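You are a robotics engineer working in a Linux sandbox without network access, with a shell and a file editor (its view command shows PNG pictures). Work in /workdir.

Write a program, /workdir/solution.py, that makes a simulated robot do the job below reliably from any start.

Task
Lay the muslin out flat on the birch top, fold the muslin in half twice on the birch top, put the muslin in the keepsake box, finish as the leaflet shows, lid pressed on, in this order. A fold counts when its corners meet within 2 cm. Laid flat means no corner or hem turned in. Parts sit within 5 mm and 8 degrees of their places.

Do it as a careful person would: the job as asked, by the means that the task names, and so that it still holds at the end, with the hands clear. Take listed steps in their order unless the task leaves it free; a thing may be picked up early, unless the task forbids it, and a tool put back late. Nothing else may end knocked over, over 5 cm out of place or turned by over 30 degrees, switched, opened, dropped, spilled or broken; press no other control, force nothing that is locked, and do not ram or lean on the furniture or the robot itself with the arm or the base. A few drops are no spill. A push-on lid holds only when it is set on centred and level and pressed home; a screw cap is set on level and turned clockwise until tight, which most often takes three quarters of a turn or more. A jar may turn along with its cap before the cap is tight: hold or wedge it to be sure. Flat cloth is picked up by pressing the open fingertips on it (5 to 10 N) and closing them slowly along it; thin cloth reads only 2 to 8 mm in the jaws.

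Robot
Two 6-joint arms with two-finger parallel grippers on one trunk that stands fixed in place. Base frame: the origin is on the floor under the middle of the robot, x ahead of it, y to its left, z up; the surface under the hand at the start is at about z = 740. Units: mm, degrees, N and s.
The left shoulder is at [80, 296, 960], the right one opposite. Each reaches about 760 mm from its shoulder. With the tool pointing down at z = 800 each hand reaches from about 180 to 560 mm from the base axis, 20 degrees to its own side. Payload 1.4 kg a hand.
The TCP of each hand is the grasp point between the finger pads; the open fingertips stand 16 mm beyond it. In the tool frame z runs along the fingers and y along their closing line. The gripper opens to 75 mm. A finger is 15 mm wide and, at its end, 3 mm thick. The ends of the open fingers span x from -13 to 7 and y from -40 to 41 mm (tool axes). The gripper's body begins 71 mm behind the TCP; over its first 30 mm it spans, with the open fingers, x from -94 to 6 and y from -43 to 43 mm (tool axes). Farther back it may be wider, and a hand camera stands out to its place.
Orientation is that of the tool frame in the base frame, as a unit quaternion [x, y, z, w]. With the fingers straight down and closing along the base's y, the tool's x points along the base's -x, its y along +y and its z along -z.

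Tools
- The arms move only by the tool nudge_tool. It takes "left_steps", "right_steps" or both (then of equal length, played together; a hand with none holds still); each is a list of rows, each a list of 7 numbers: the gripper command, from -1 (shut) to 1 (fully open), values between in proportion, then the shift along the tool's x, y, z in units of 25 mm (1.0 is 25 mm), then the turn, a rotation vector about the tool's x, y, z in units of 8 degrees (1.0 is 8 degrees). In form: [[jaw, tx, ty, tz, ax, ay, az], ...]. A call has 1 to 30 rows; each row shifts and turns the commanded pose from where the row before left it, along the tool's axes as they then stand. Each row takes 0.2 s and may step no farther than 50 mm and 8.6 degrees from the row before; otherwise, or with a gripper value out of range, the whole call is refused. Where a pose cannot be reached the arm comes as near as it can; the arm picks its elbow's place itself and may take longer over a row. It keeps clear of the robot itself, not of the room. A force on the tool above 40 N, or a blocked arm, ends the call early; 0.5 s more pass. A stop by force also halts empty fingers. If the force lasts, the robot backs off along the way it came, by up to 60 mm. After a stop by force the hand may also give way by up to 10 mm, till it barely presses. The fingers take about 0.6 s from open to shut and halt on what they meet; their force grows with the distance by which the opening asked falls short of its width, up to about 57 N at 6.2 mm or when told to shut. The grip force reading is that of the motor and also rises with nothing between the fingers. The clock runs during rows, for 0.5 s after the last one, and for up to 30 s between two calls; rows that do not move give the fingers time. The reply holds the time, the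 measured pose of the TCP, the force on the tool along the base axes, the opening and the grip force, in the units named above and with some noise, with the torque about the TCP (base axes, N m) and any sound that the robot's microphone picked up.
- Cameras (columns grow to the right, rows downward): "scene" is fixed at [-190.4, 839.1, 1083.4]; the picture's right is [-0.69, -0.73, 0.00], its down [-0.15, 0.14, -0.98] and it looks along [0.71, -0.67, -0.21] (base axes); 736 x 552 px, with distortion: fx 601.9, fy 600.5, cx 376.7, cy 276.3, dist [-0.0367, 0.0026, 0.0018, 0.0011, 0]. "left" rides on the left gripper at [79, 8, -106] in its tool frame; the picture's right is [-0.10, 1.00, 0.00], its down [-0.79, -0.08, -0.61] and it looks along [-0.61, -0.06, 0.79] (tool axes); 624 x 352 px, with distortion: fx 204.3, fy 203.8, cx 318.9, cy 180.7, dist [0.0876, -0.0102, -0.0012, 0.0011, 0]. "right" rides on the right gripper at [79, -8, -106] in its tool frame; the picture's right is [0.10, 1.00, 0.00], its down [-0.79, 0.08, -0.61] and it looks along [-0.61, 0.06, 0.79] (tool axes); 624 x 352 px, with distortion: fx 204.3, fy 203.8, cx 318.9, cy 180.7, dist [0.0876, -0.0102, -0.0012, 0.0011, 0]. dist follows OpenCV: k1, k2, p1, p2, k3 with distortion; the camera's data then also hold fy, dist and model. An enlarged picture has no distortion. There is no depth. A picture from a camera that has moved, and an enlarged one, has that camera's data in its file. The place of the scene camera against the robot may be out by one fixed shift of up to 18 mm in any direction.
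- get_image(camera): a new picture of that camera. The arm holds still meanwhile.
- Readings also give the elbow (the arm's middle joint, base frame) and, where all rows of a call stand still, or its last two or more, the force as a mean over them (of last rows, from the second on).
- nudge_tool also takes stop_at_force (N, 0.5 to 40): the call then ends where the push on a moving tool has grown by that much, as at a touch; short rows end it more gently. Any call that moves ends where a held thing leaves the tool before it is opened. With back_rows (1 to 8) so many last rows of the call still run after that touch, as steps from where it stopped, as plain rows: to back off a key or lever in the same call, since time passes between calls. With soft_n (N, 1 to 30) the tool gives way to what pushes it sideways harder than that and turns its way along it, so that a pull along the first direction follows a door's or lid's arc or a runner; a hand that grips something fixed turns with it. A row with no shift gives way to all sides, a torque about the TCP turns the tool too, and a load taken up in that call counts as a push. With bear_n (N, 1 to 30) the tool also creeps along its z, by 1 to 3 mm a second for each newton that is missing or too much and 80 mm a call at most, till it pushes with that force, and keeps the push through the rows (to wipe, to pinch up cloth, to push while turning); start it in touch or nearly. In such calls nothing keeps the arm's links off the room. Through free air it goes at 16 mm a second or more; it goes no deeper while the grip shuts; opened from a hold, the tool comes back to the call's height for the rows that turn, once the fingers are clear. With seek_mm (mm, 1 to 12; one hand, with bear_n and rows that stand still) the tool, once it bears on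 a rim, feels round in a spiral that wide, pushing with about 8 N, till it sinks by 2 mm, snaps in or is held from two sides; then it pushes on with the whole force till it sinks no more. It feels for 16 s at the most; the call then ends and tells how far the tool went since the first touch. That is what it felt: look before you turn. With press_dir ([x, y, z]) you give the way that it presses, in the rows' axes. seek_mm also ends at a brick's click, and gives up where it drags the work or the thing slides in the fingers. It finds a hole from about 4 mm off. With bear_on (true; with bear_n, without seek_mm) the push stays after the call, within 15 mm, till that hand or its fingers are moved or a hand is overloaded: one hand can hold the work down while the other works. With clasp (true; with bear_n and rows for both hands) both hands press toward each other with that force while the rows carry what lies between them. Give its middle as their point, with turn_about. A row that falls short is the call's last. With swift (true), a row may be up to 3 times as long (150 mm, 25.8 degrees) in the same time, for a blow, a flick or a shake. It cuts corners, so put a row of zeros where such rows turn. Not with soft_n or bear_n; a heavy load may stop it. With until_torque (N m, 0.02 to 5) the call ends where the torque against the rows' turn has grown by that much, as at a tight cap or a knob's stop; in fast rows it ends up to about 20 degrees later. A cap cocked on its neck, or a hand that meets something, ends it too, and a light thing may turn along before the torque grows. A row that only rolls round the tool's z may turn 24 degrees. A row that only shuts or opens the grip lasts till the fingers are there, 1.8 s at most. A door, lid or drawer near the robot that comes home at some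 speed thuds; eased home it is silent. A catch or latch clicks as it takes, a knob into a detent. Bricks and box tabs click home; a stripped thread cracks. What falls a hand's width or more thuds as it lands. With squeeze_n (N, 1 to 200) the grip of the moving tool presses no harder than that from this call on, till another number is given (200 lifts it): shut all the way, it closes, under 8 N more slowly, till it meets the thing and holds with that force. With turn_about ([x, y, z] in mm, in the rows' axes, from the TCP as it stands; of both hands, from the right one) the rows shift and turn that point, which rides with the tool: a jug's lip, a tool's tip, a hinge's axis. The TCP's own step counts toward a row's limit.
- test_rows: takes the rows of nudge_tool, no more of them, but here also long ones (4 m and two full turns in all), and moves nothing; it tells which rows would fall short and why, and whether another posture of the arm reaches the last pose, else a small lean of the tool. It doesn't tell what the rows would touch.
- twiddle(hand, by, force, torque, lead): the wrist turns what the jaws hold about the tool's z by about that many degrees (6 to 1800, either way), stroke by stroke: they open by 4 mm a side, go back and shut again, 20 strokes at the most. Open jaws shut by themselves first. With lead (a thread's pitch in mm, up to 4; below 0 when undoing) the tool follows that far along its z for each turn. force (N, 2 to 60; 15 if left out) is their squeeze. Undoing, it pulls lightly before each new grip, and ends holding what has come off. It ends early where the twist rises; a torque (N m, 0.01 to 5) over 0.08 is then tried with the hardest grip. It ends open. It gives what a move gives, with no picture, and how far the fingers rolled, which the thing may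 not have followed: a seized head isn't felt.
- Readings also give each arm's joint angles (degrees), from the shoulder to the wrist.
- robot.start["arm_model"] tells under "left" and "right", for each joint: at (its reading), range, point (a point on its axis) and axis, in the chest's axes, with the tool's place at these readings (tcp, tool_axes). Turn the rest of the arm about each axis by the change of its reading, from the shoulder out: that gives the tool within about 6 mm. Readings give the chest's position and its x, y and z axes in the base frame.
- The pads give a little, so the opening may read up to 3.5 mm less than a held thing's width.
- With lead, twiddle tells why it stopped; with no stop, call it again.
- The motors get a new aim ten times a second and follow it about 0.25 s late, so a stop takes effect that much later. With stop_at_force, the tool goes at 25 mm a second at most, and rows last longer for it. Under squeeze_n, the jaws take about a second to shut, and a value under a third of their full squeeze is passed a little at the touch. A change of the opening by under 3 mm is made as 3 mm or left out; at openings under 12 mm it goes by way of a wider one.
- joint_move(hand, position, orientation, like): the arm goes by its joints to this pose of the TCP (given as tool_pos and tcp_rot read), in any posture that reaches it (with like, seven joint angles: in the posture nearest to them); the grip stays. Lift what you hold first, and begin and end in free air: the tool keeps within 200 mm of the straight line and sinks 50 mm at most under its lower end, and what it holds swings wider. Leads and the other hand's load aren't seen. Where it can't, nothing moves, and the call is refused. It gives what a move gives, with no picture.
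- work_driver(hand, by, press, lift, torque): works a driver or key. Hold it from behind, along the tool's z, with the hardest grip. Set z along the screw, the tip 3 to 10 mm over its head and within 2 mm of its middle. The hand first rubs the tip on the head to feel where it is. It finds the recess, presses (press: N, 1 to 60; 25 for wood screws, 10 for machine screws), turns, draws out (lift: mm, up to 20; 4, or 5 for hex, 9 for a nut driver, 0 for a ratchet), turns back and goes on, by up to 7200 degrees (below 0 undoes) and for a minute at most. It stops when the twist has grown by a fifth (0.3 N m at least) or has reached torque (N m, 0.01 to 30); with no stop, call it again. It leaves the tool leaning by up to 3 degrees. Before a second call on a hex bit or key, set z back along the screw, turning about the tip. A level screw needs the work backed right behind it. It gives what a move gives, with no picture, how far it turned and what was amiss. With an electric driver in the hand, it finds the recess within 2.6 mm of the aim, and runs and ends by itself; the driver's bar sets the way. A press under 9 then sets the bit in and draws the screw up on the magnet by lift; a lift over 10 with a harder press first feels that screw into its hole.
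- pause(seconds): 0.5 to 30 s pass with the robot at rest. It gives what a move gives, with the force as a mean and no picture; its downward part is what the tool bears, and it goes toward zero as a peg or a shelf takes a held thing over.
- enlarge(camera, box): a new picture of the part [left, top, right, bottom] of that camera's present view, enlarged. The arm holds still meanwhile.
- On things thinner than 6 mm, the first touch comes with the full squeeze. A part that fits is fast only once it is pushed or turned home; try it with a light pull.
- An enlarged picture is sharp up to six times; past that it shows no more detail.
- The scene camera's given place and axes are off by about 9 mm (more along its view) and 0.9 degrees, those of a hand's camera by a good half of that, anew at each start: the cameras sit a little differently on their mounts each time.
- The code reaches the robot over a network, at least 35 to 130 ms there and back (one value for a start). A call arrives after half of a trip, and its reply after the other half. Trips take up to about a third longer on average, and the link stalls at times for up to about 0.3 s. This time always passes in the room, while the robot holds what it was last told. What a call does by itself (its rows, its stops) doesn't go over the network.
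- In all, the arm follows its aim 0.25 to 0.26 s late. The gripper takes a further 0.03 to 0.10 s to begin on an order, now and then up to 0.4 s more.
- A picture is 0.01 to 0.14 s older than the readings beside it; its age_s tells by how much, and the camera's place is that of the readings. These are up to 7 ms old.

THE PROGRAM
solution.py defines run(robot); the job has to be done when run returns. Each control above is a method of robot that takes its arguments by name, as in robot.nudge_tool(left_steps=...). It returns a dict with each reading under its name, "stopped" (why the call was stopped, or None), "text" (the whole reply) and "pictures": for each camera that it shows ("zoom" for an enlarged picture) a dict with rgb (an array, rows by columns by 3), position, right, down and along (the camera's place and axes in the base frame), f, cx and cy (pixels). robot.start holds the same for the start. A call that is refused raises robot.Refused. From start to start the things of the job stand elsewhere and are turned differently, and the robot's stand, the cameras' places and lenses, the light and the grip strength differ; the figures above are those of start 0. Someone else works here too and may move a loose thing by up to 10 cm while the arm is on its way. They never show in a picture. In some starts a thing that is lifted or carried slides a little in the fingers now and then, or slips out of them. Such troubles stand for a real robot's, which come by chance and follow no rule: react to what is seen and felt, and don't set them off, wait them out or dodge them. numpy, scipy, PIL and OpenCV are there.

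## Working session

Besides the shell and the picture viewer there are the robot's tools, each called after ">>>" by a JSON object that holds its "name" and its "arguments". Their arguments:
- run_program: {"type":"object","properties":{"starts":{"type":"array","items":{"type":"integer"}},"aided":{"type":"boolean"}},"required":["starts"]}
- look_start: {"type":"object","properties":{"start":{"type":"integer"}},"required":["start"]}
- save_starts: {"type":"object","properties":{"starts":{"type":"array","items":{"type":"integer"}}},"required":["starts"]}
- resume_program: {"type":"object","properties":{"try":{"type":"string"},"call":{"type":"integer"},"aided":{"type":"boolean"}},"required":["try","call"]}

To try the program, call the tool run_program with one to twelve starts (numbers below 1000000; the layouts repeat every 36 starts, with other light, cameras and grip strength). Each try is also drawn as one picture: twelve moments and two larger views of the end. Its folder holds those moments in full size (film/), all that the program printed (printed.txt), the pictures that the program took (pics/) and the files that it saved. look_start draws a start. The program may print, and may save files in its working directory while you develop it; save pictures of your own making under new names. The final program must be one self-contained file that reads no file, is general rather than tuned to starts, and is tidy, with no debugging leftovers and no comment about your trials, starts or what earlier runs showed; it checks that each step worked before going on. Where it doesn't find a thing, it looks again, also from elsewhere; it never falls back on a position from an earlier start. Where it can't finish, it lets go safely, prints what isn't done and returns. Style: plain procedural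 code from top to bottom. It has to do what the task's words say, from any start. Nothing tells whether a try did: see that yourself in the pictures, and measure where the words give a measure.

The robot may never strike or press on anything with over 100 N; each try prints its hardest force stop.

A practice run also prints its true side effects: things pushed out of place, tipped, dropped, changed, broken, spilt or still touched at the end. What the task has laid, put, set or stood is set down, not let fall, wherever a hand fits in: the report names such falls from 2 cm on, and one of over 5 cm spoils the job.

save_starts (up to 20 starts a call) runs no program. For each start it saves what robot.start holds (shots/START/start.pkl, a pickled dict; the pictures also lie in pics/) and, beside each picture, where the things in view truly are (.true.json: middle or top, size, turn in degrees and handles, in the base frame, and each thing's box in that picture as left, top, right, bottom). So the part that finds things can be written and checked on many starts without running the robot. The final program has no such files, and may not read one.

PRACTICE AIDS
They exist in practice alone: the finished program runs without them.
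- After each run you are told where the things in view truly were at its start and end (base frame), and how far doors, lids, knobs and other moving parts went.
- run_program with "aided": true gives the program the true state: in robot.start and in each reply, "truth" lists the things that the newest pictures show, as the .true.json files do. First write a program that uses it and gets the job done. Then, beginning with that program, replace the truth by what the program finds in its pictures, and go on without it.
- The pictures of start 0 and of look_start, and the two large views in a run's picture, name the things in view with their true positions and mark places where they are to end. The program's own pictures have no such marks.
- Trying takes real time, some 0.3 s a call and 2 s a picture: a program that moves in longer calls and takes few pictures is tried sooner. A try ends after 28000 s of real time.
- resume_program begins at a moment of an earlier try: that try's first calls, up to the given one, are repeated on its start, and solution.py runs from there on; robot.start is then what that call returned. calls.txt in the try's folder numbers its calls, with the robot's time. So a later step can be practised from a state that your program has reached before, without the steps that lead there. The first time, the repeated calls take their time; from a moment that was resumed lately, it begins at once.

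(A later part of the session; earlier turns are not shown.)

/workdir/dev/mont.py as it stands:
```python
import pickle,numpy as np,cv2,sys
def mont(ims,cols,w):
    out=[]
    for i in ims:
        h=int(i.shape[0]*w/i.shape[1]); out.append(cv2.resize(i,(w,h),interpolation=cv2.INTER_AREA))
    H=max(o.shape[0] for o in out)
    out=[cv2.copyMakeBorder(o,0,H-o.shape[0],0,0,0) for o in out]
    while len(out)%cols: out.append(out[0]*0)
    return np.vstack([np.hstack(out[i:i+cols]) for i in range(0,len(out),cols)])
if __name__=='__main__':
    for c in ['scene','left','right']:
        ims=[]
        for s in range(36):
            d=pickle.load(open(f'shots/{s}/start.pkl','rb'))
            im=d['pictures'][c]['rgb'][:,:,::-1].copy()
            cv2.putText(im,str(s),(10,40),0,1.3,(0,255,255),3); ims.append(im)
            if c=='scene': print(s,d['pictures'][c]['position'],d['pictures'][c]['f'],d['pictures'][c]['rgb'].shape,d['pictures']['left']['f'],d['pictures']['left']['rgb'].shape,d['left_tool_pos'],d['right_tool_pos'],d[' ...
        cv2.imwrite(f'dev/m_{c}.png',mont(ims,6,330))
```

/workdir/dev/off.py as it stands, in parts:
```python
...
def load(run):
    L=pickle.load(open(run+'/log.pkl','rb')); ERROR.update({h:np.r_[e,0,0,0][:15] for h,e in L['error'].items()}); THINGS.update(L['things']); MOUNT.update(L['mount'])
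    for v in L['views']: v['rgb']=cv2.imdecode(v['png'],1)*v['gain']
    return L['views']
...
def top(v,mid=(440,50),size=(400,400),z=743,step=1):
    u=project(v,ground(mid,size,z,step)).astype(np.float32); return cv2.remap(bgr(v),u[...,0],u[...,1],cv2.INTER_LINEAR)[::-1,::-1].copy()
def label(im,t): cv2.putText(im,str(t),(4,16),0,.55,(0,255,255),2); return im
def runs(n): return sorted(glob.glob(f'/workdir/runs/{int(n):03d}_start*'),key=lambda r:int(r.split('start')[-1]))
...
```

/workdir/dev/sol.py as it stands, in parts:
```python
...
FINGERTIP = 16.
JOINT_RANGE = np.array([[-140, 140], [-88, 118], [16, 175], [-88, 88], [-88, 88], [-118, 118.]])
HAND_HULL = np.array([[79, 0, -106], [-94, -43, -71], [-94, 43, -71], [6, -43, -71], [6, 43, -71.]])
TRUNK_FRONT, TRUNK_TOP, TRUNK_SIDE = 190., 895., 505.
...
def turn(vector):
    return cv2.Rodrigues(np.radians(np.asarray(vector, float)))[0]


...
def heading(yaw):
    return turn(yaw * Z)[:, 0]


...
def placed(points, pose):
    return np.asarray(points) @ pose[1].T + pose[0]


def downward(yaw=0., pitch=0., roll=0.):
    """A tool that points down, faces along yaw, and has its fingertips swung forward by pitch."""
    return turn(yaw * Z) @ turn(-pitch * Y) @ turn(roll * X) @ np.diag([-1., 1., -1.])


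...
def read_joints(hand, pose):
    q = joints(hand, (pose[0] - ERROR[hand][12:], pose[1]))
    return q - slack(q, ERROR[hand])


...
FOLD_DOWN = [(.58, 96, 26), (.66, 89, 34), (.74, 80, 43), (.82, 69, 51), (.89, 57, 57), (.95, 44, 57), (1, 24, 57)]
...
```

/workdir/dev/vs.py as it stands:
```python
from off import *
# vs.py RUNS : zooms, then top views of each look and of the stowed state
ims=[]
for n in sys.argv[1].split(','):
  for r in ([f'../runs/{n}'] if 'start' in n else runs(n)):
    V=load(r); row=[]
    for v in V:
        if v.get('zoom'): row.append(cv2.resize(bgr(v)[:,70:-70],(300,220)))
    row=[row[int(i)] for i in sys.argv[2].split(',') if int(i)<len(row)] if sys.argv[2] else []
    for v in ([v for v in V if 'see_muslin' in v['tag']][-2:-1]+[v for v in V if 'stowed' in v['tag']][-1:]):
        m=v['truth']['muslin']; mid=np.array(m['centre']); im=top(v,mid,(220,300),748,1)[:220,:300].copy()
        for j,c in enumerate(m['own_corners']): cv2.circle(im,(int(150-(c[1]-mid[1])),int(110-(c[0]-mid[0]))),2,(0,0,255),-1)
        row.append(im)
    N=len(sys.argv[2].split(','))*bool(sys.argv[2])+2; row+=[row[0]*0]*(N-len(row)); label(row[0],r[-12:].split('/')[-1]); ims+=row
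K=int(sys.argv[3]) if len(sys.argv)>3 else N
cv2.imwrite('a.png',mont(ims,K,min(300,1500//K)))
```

```bash
cd /workdir; for r in 117_start35 118_start3 119_start2; do echo == $r; grep -v "pressed\|MARK\|recognise" runs/$r/out.txt | cut -c1-200 | tail -32; done; cd dev; python3 vs.py 117,118,119 0,1,2,3,4,5,6,7 5
```

```text
== 117_start35
[352 t434]    off [ -34.7 -118.7    0.2] 15.9 133
[361 t453]    dragged -90 [ 3.7 -9.6  1.3]
[366 t459] watch muslin (431,433,4) (214,363,-6) (214,358,-3) (434,435,5) 0.43 767.0 {}
[366 t459] MEET watch [228. 230.   4.   6. 232. 233.]
[366 t459]    off [ 2.5 -5.3  0.2] -19.4 144
[372 t468]    dragged 0 [ 9.3 -0.7  1.3]
[377 t474] watch muslin (430,444,3) (238,346,1) (241,342,2) (433,446,4) 0.44 767.0 {}
[377 t474] MEET watch [216. 215.   4.   5. 219. 218.]
[385 t481]    took 1.8 [ -0.6 -20.    8.3]
[385 t481] took muslin (430,447,3) (230,354,1) (231,351,1) (432,450,3) 0.42 767.0 {}
[386 t485] mid muslin (403,512,1) (223,399,-27) (216,395,-27) (403,516,1) 0.23 859.0 {}
[389 t485]    moved [101.7  47.8   0. ] lap 20
[393 t490] down muslin (426,502,1) (252,509,-12) (247,511,-12) (441,499,1) 0.25 799.0 {}
[397 t491]   !! nudge_tool ['stopped in row 3 (left hand): the held thing left the tool; the commanded pose is now the measured one'] ['_run_code', 'fold_over', 'let_go', '<genexpr>', 'send'] ('left',
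[401 t498] watch muslin (426,457,1) (251,508,-6) (247,508,-4) (442,447,1) 0.3 796.0 {}
[401 t498] MEET watch [182. 186.  19.   4. 201. 204.]
[401 t498]    off [ 54.2 -23.4   0.2] -75.1 137
[401 t498] Traceback (most recent call last):
  File "solution.py", line 1615, in run
    try: main(Proxy(robot))
         ~~~~^^^^^^^^^^^^^^
  File "solution.py", line 1748, in main
    edge = overhang(edge, brink(80, 30), 22, 90); mark('brink2')
  File "solution.py", line 1708, in overhang
    drag_muslin(middle, now, goal, yaw - now + spin); spin = 0
    ~~~~~~~~~~~^^^^^^^^^^^^^^^^^^^^^^^^^^^^^^^^^^^^^
  File "solution.py", line 1697, in drag_muslin
    else: raise RuntimeError('no drag')
          ^^^^^^^^^^^^^^^^^^^^^^^^^^^^^
RuntimeError: no drag

[401 t498] end; real 157
== 118_start3
[285 t363]    off [ -88.2 -330.3    0. ] -20.6 189
[294 t397]    dragged -90 [ 2.3 -8.9  1.3]
[299 t403] watch muslin (410,505,1) (352,238,1) (355,237,10) (409,497,10) 0.49 754.0 {}
[299 t403] MEET watch [273. 274.  12.  10. 265. 266.]
[299 t403]    off [-27.4 -25.1   0. ] -34.9 277
[305 t413]    dragged 0 [ 7.4 -5.7  2.3]
[310 t420] watch muslin (394,538,1) (383,266,1) (387,267,9) (393,530,10) 0.49 754.0 {}
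[310 t420] MEET watch [272. 271.  12.   9. 264. 263.]
[320 t429]    took 2.0 [  0.6 -25.2   8.7]
[320 t429] took muslin (391,537,3) (380,270,1) (384,272,9) (394,528,12) 0.47 758.0 {}
[321 t432] mid muslin (381,387,113) (381,268,1) (384,271,9) (379,375,104) 0.29 857.0 {}
[324 t432]    moved [-0.5  3.9  0. ] lap 25
[325 t435] down muslin (376,277,20) (381,268,1) (384,270,8) (368,282,8) 0.26 776.0 {}
[333 t444] watch muslin (380,280,16) (381,268,1) (384,269,7) (378,281,6) 0.26 757.0 {}
[333 t444] MEET watch [19. 15. 10.  7. 14. 13.]
[333 t444]    off [ -45.  -136.1    0. ] -25.0 136
[340 t464]    dragged -90 [15.   3.3  4.2]
[345 t471] watch muslin (351,554,17) (365,556,1) (362,558,7) (352,551,6) 0.26 757.0 {}
[345 t471] MEET watch [21. 15. 11.  7. 15. 12.]
[345 t471]    off [-1.3  1.4  0. ] -9.4 137
[351 t480]    dragged -90 [-2.4  6.4  2.4]
[356 t487] watch muslin (340,564,13) (355,566,-4) (349,570,-1) (341,562,0) 0.25 755.0 {}
[356 t487] MEET watch [23. 18. 13.  8. 15. 11.]
[356 t487]    off [-1.9  4.   0. ] -3.9 135
[364 t494]    took 2.6 [  0.7 -17.4   8. ]
[364 t494] took muslin (339,569,20) (343,562,-11) (341,573,-3) (336,568,9) 0.25 761.0 {}
[365 t497] hung muslin (355,515,237) (347,537,212) (350,536,227) (350,523,230) 0.08 977.0 {}
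[368 t502] laid muslin (570,502,59) (570,534,47) (572,527,60) (569,514,57) 0.19 801.0 {}
[376 t509]   stowed -> True
[376 t509] in muslin (575,476,5) (581,497,27) (584,480,16) (575,482,13) 0.25 769.0 {}
[376 t509] MEET stowed [31. 15. 10. 20. 21. 10.]
[376 t509] end; real 229
== 119_start2
[257 t325]    off [-27.1 -43.8   0.1] -65.2 273
[264 t338]    dragged 0 [14.5 -3.4  2.3]
[269 t345] watch muslin (424,515,8) (369,266,3) (353,266,3) (420,516,6) 0.5 759.0 {}
[269 t345] MEET watch [255. 259.   5.  16. 255. 259.]
[269 t345]    off [-12.   -9.9   0.1] -34.7 268
[275 t355]    dragged 0 [10.3 -4.3  2. ]
[280 t361] watch muslin (406,532,8) (388,275,3) (372,272,3) (402,533,6) 0.49 757.0 {}
[280 t361] MEET watch [258. 262.   5.  16. 258. 263.]
[290 t374]    took 39.7 [ -0.5 -12.8  -9.6]
[290 t374] took muslin (407,535,8) (388,275,3) (372,272,3) (403,536,7) 0.49 754.0 {}
[291 t378] mid muslin (371,370,86) (387,281,3) (371,279,3) (378,383,84) 0.31 853.0 {}
[294 t378]    moved [-0.8  7.1  0. ] lap 13
[295 t380] down muslin (364,289,3) (387,281,2) (371,279,1) (382,289,11) 0.26 770.0 {}
[303 t389] watch muslin (363,289,3) (387,281,2) (371,279,1) (384,291,16) 0.26 761.0 {}
[303 t389] MEET watch [25. 13. 25. 16. 17. 23.]
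[303 t389]    off [ -38.1 -127.1    0.1] -25.5 136
[310 t408]    dragged -90 [16.8  2.5  3.1]
[315 t415] watch muslin (365,535,4) (365,559,2) (372,545,1) (353,556,17) 0.26 761.0 {}
[315 t415] MEET watch [24. 13. 27. 16. 19. 27.]
[315 t415]    off [ 6.2 -3.9  0.1] -7.0 138
[321 t424]    dragged -90 [5.1 4.2 1.6]
[326 t430] watch muslin (361,541,5) (359,565,1) (367,552,1) (347,561,17) 0.26 760.0 {}
[326 t430] MEET watch [24. 13. 27. 15. 20. 27.]
[326 t430]    off [ 5.8 -1.7  0.1] -4.5 138
[334 t437]    took 2.6 [  0.8 -21.    7. ]
[334 t437] took muslin (358,546,10) (358,566,9) (367,554,2) (347,563,21) 0.25 764.0 {}
[335 t440] hung muslin (367,513,213) (373,514,230) (374,520,210) (363,508,235) 0.08 976.0 {}
[338 t445] laid muslin (577,516,39) (581,512,54) (585,521,38) (570,503,57) 0.2 797.0 {}
[346 t452]   stowed -> True
[346 t452] in muslin (577,478,12) (583,479,13) (585,496,8) (570,470,8) 0.24 772.0 {}
[346 t452] MEET stowed [ 6. 20. 11. 18. 17. 30.]
[346 t452] end; real 249
```

View /workdir/dev/a.png

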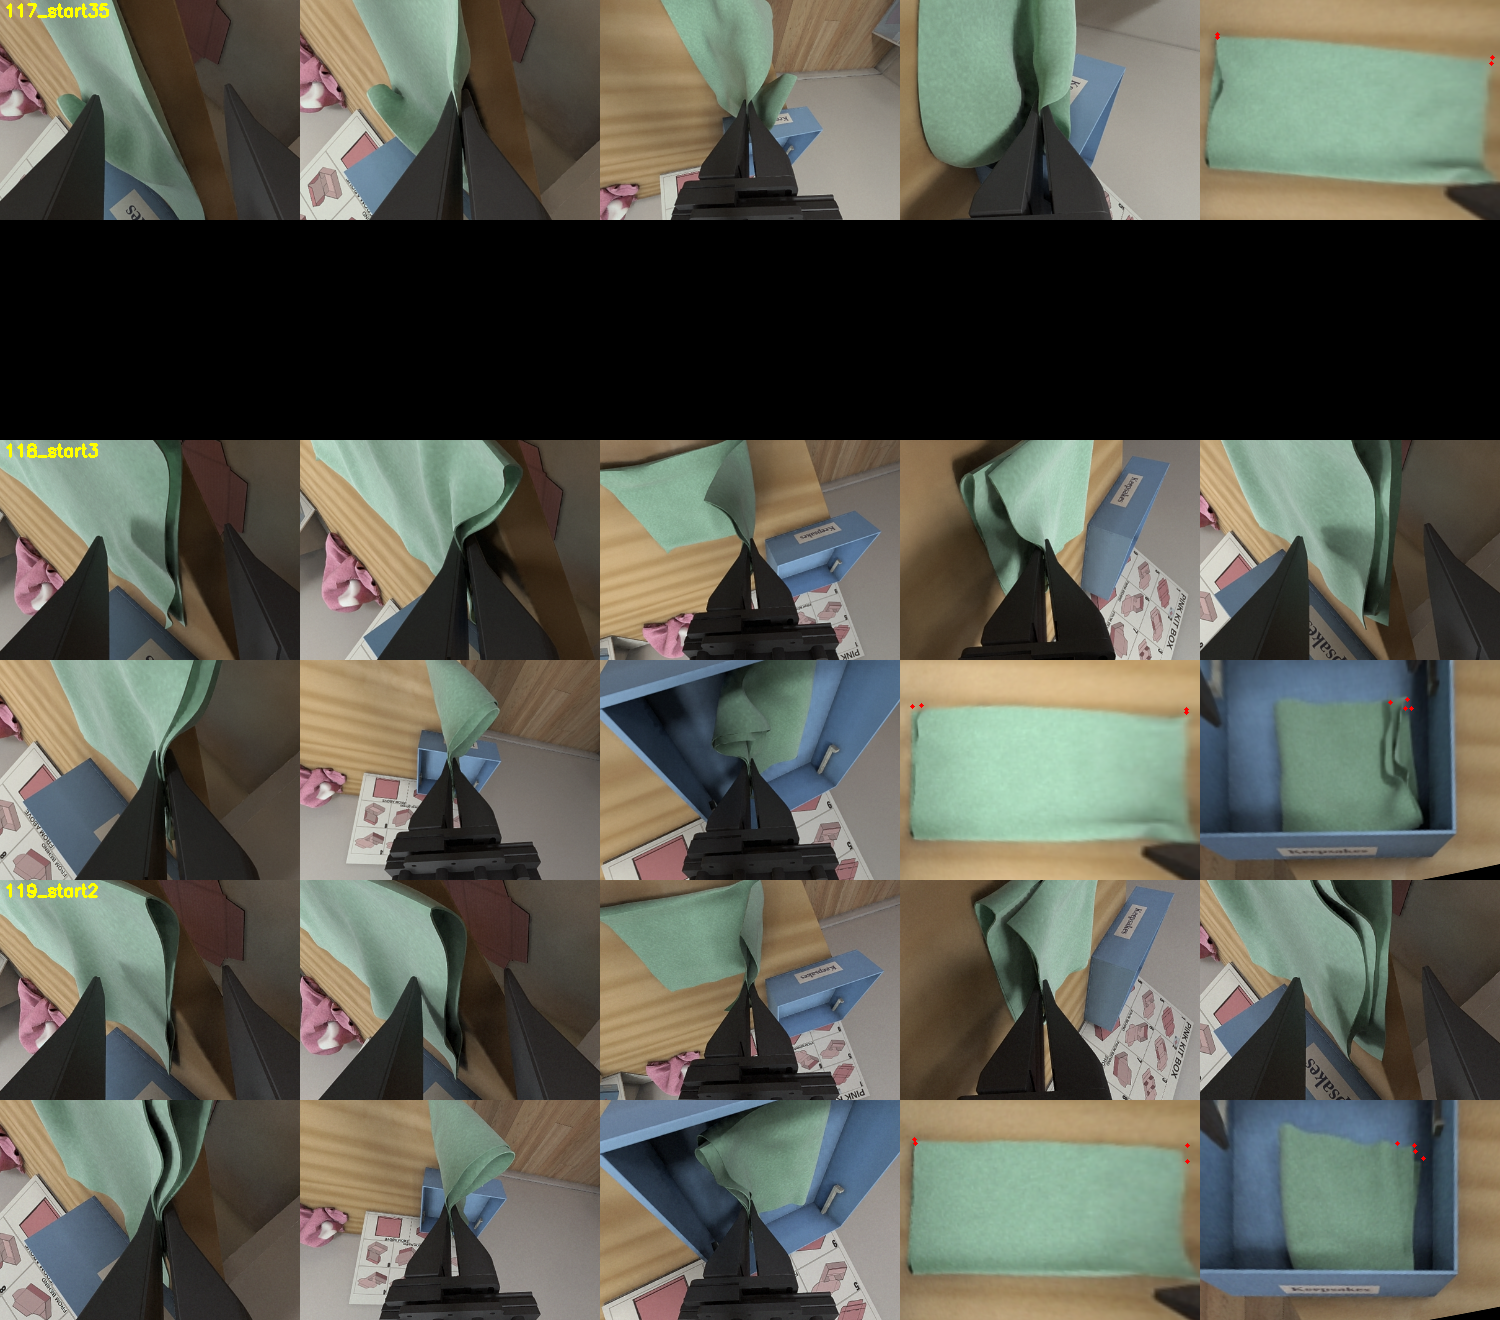

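```bash
cd /workdir
cat dev/off.py; cat > dev/vw.py <<'E'
from off import *
# vw.py RUNS TAG N : top views of the last view of each look with that tag
ims=[]; N=int(sys.argv[3])
for n in sys.argv[1].split(','):
  for r in ([f'../runs/{n}'] if 'start' in n else runs(n)):
    V=[v for v in load(r) if any(t in v['tag'] for t in sys.argv[2].split(',')) and not v.get('zoom')][1::2]; row=[]
    if len(sys.argv)>4: V=V[slice(*[int(x) if x else None for x in sys.argv[4].split(':')])]
    for v in V[:N]:
        m=v['truth']['muslin']; mid=np.array(m['centre']); im=top(v,mid,(330,330),744,1)[:330,:330].copy()
        for j,c in enumerate(m['own_corners']): cv2.circle(im,(int(165-(c[1]-mid[1])),int(165-(c[0]-mid[0]))),2,(0,0,255),-1)
        row.append(im)
    if not row: continue
    row+=[row[0]*0]*(N-len(row)); label(row[0],r.split('/')[-1]); ims+=row
cv2.imwrite('a.png',mont(ims,N,min(330,1600//N)))
E
cd dev; python3 vw.py 116,117,118,119 watch_muslin 6
```

```text
import sys,pickle,json,glob; sys.path.insert(0,'/workdir/dev')
import sol
from sol import *
from mont import mont
np.set_printoptions(precision=1,suppress=True,linewidth=220)
def truth(s):
    T={}
    for c in ['scene','left','right']:
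        for t in json.load(open(f'/workdir/shots/{s%36}/pics/000_{c}.true.json'))['things']: T.setdefault(t['name'],t)
    return T
def load(run):
    L=pickle.load(open(run+'/log.pkl','rb')); ERROR.update({h:np.r_[e,0,0,0][:15] for h,e in L['error'].items()}); THINGS.update(L['things']); MOUNT.update(L['mount'])
    for v in L['views']: v['rgb']=cv2.imdecode(v['png'],1)*v['gain']
    return L['views']
def bgr(v): return np.clip(v['rgb'][:,:,::-1]*135,0,255).astype(np.uint8).copy()
def top(v,mid=(440,50),size=(400,400),z=743,step=1):
    u=project(v,ground(mid,size,z,step)).astype(np.float32); return cv2.remap(bgr(v),u[...,0],u[...,1],cv2.INTER_LINEAR)[::-1,::-1].copy()
def label(im,t): cv2.putText(im,str(t),(4,16),0,.55,(0,255,255),2); return im
def runs(n): return sorted(glob.glob(f'/workdir/runs/{int(n):03d}_start*'),key=lambda r:int(r.split('start')[-1]))
def sno(r): return int(r.split('start')[-1])
def load10(r):
    V=load(r); e,t=pickle.load(open(r+'/cal.pkl','rb')); ERROR.update(e); THINGS.update(t); return V
```

View /workdir/dev/a.png

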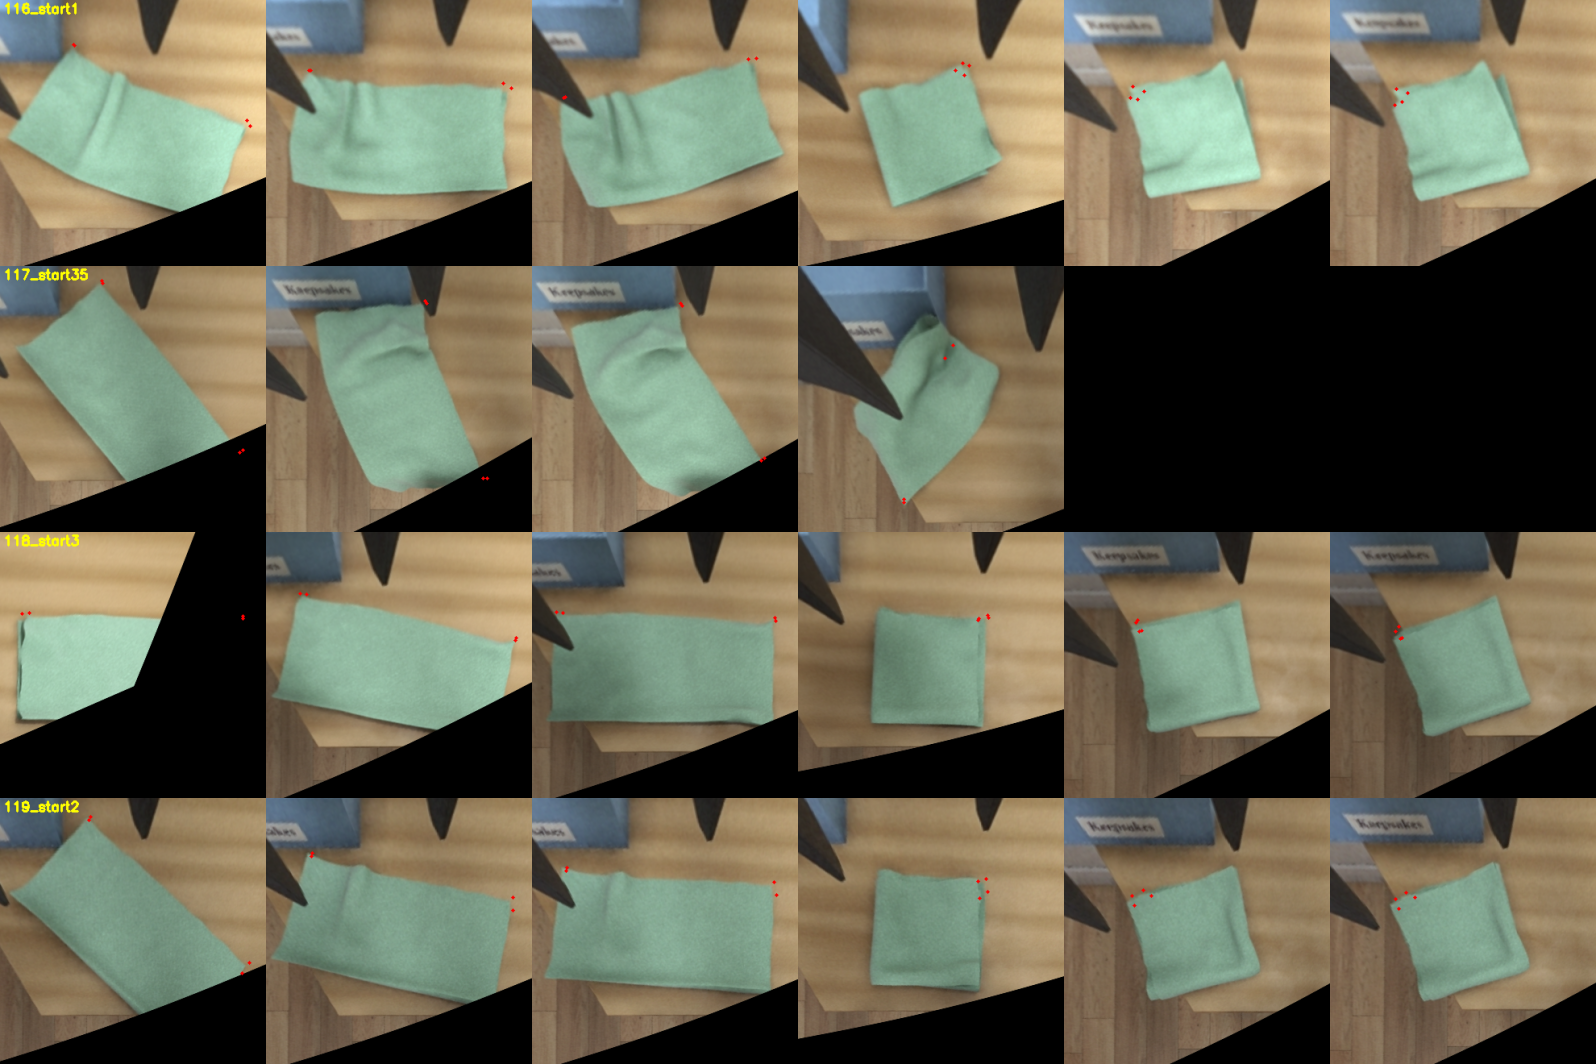

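```bash
cd /workdir/dev; cat t61.py; cat > t62.py <<'E'
from off import *
def tip(ends,yaw,lean,psi):
    R=turn(lean*heading(yaw))@downward(yaw,psi); return ends-R@[0,0,FINGERTIP],R
def margin(p):
    q=read_joints('left',p); h=placed(HAND_HULL,p)
    m=min((q-JOINT_RANGE[:,0]).min(),(JOINT_RANGE[:,1]-q).min(),q[2]-32)
    t=np.max([h[:,0]-TRUNK_FRONT,h[:,2]-TRUNK_TOP,abs(h[:,1])-TRUNK_SIDE],0).min()
    return min(m,t)
for home in [(375,315),(325,315),(275,315),(375,215)]:
    H=np.array([*home,740.]); B=(H+[-145,165,0],turn(30*Z)); print(home)
    for along in (60,75,90):
      for yaw in (10,16,22,28):
        row=[]
        for psi in (5,10,15,20,25):
            e=placed([along,18,3],B); out=heading(yaw+90)
            g=min(margin(tip(e,yaw,-50,psi)),margin(tip(e+42*out+5*Z,yaw,-50,psi)),margin(tip(e+40*out+100*Z,yaw,-25,psi)))
            f=min(margin(tip(e-235*p*out+z*Z,yaw,l,psi)) for p,z,l in FOLD_DOWN)
            row.append('%3d/%3d'%(g,f))
        print('  along',along,'yaw',yaw,*row)
E
python3 t62.py
```

```text
from off import *
for home in ((375,315),(325,315),(275,315),(375,215)):
  print('home',home); STATE['home']=(np.array([*home,740.]),np.eye(3)); THINGS['box']=(STATE['home'][0]+[160,250,0],np.eye(3))
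  B=lambda a,o,z: np.array([home[0]-145,home[1]+165,z+740.])+a*heading(30)+o*heading(120)
  for yaw in (30,20,10):
   for along in (75,95):
    ok=[]
    for psi in (-10,0,10,20,30):
     for g in (45,60):
      for f in (45,57):
        good=True
        for o,z,lean in ((0,0,-g),(40,20,-g),(-30,70,-38),(-115,100,17),(-200,60,f-2),(-230,22,f)):
            R=turn(lean*heading(yaw))@downward(yaw,psi); p=(B(along,10,z)+o*heading(yaw+90)-R@[0,0,16],R)
            good&=reachable('left',p,3) and clear(p,50 if o>=0 else 0,5)
        if good: ok.append((psi,g,f))
    far=B(along,30,0)+68*heading(yaw); c=THINGS['box'][0]-[104,104,0]
    print(yaw,along,round((c-far)@heading(yaw)),ok)
(375, 315)
  along 60 yaw 10  -6/ 23  -1/ 25   3/ 17   8/  9  12/  0
  along 60 yaw 16   0/ 16   4/ 22   9/ 27  14/ 22  20/ 13
  along 60 yaw 22   4/  8  10/ 14  16/ 20  21/ 26  27/ 30
  along 60 yaw 28  11/  0  16/  5  23/ 11  25/ 18  14/ 24
  along 75 yaw 10 -11/ 24  -5/ 29   0/ 26   5/ 17  11/  9
  along 75 yaw 16  -4/ 16   1/ 22   7/ 28  13/ 31  19/ 24
  along 75 yaw 22   2/  7   8/ 13  14/ 20  20/ 26  27/ 29
  along 75 yaw 28   9/ -1  15/  4  22/ 11  29/ 17  22/ 25
  along 90 yaw 10 -22/ 24 -10/ 30  -2/ 32   3/ 25   9/ 17
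  along 90 yaw 16  -9/ 15  -1/ 22   5/ 29  11/ 31  17/ 28
  along 90 yaw 22   0/  6   6/ 13  13/ 20  19/ 27  26/ 29
  along 90 yaw 28   6/ -4  13/  3  21/ 10  28/ 17  29/ 25
(325, 315)
  along 60 yaw 10  -3/ -6   0/-16   3/-22   7/-32  10/-40
  along 60 yaw 16   0/ 16   4/  5   8/  0  12/ -7  15/-15
  along 60 yaw 22   5/ 16   9/ 20  13/ 17  17/  9  22/  0
  along 60 yaw 28   9/ 10  14/ 14  19/ 19  23/ 22  14/ 13
  along 75 yaw 10  -6/  6  -2/ -3   1/-13   5/-22   9/-31
  along 75 yaw 16  -1/ 22   2/ 18   6/  8  11/ -1  15/ -9
  along 75 yaw 22   3/ 15   7/ 20  12/ 24  17/ 14  21/  6
  along 75 yaw 28   8/  9  13/ 13  18/ 19  23/ 24  22/ 17
  along 90 yaw 10 -10/ 14  -5/  5   0/  0   3/ -9   7/-18
  along 90 yaw 16  -4/ 22   0/ 25   5/ 17   9/  9  14/  0
  along 90 yaw 22   0/ 15   6/ 20  11/ 26  16/ 22  21/ 13
  along 90 yaw 28   6/  7  12/ 13  17/ 18  23/ 24  29/ 30
(275, 315)
  along 60 yaw 10  -1/-47   0/-58   3/-68   5/-77   7/-85
  along 60 yaw 16   1/-18   4/-29   6/-40   9/-47  11/-56
  along 60 yaw 22   4/  5   7/ -5  10/-16  13/-26  16/-34
  along 60 yaw 28   8/ 17  11/ 11  14/  0  18/ -7  14/-15
  along 75 yaw 10  -3/-36  -1/-47   1/-55   3/-64   6/-73
  along 75 yaw 16   0/-10   2/-16   5/-27   8/-37  11/-46
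  along 75 yaw 22   3/ 11   6/  5   9/ -3  13/-13  16/-23
  along 75 yaw 28   6/ 16  10/ 20  14/ 13  18/  3  22/ -6
  along 90 yaw 10  -6/-26  -3/-36   0/-44   2/-53   5/-62
  along 90 yaw 16  -2/  0   0/-10   3/-20   7/-27  10/-34
  along 90 yaw 22   1/ 20   4/  9   8/  0  12/ -7  16/-15
  along 90 yaw 28   5/ 16   9/ 20  13/ 17  18/  9  22/  0
(375, 215)
  along 60 yaw 10  -8/  3 -16/  7 -24/ 11 -33/  9 -42/  0
  along 60 yaw 16 -19/ -2 -28/  1 -37/  5 -46/  9 -51/ 13
  along 60 yaw 22 -31/-10 -39/ -6 -45/ -1 -49/  2 -53/  7
  along 60 yaw 28 -37/-20 -42/-14 -47/ -9 -50/ -4 -53/  0
  along 75 yaw 10   0/  3  -8/  7 -17/ 12 -25/ 16 -35/  9
  along 75 yaw 16 -12/ -3 -20/  0 -28/  5 -34/ 10 -38/ 14
  along 75 yaw 22 -19/-12 -26/ -7 -32/ -2 -36/  2 -40/  7
  along 75 yaw 28 -24/-26 -29/-17 -34/-11 -37/ -5 -40/  0
  along 90 yaw 10   6/  3  -1/  8  -9/ 12 -16/ 17 -22/ 17
  along 90 yaw 16  -1/ -4  -8/  0 -15/  5 -21/ 10 -25/ 16
  along 90 yaw 22  -6/-14 -13/ -8 -19/ -2 -23/  2 -27/  8
  along 90 yaw 28 -11/-31 -16/-22 -21/-13 -24/ -6 -32/  0
```

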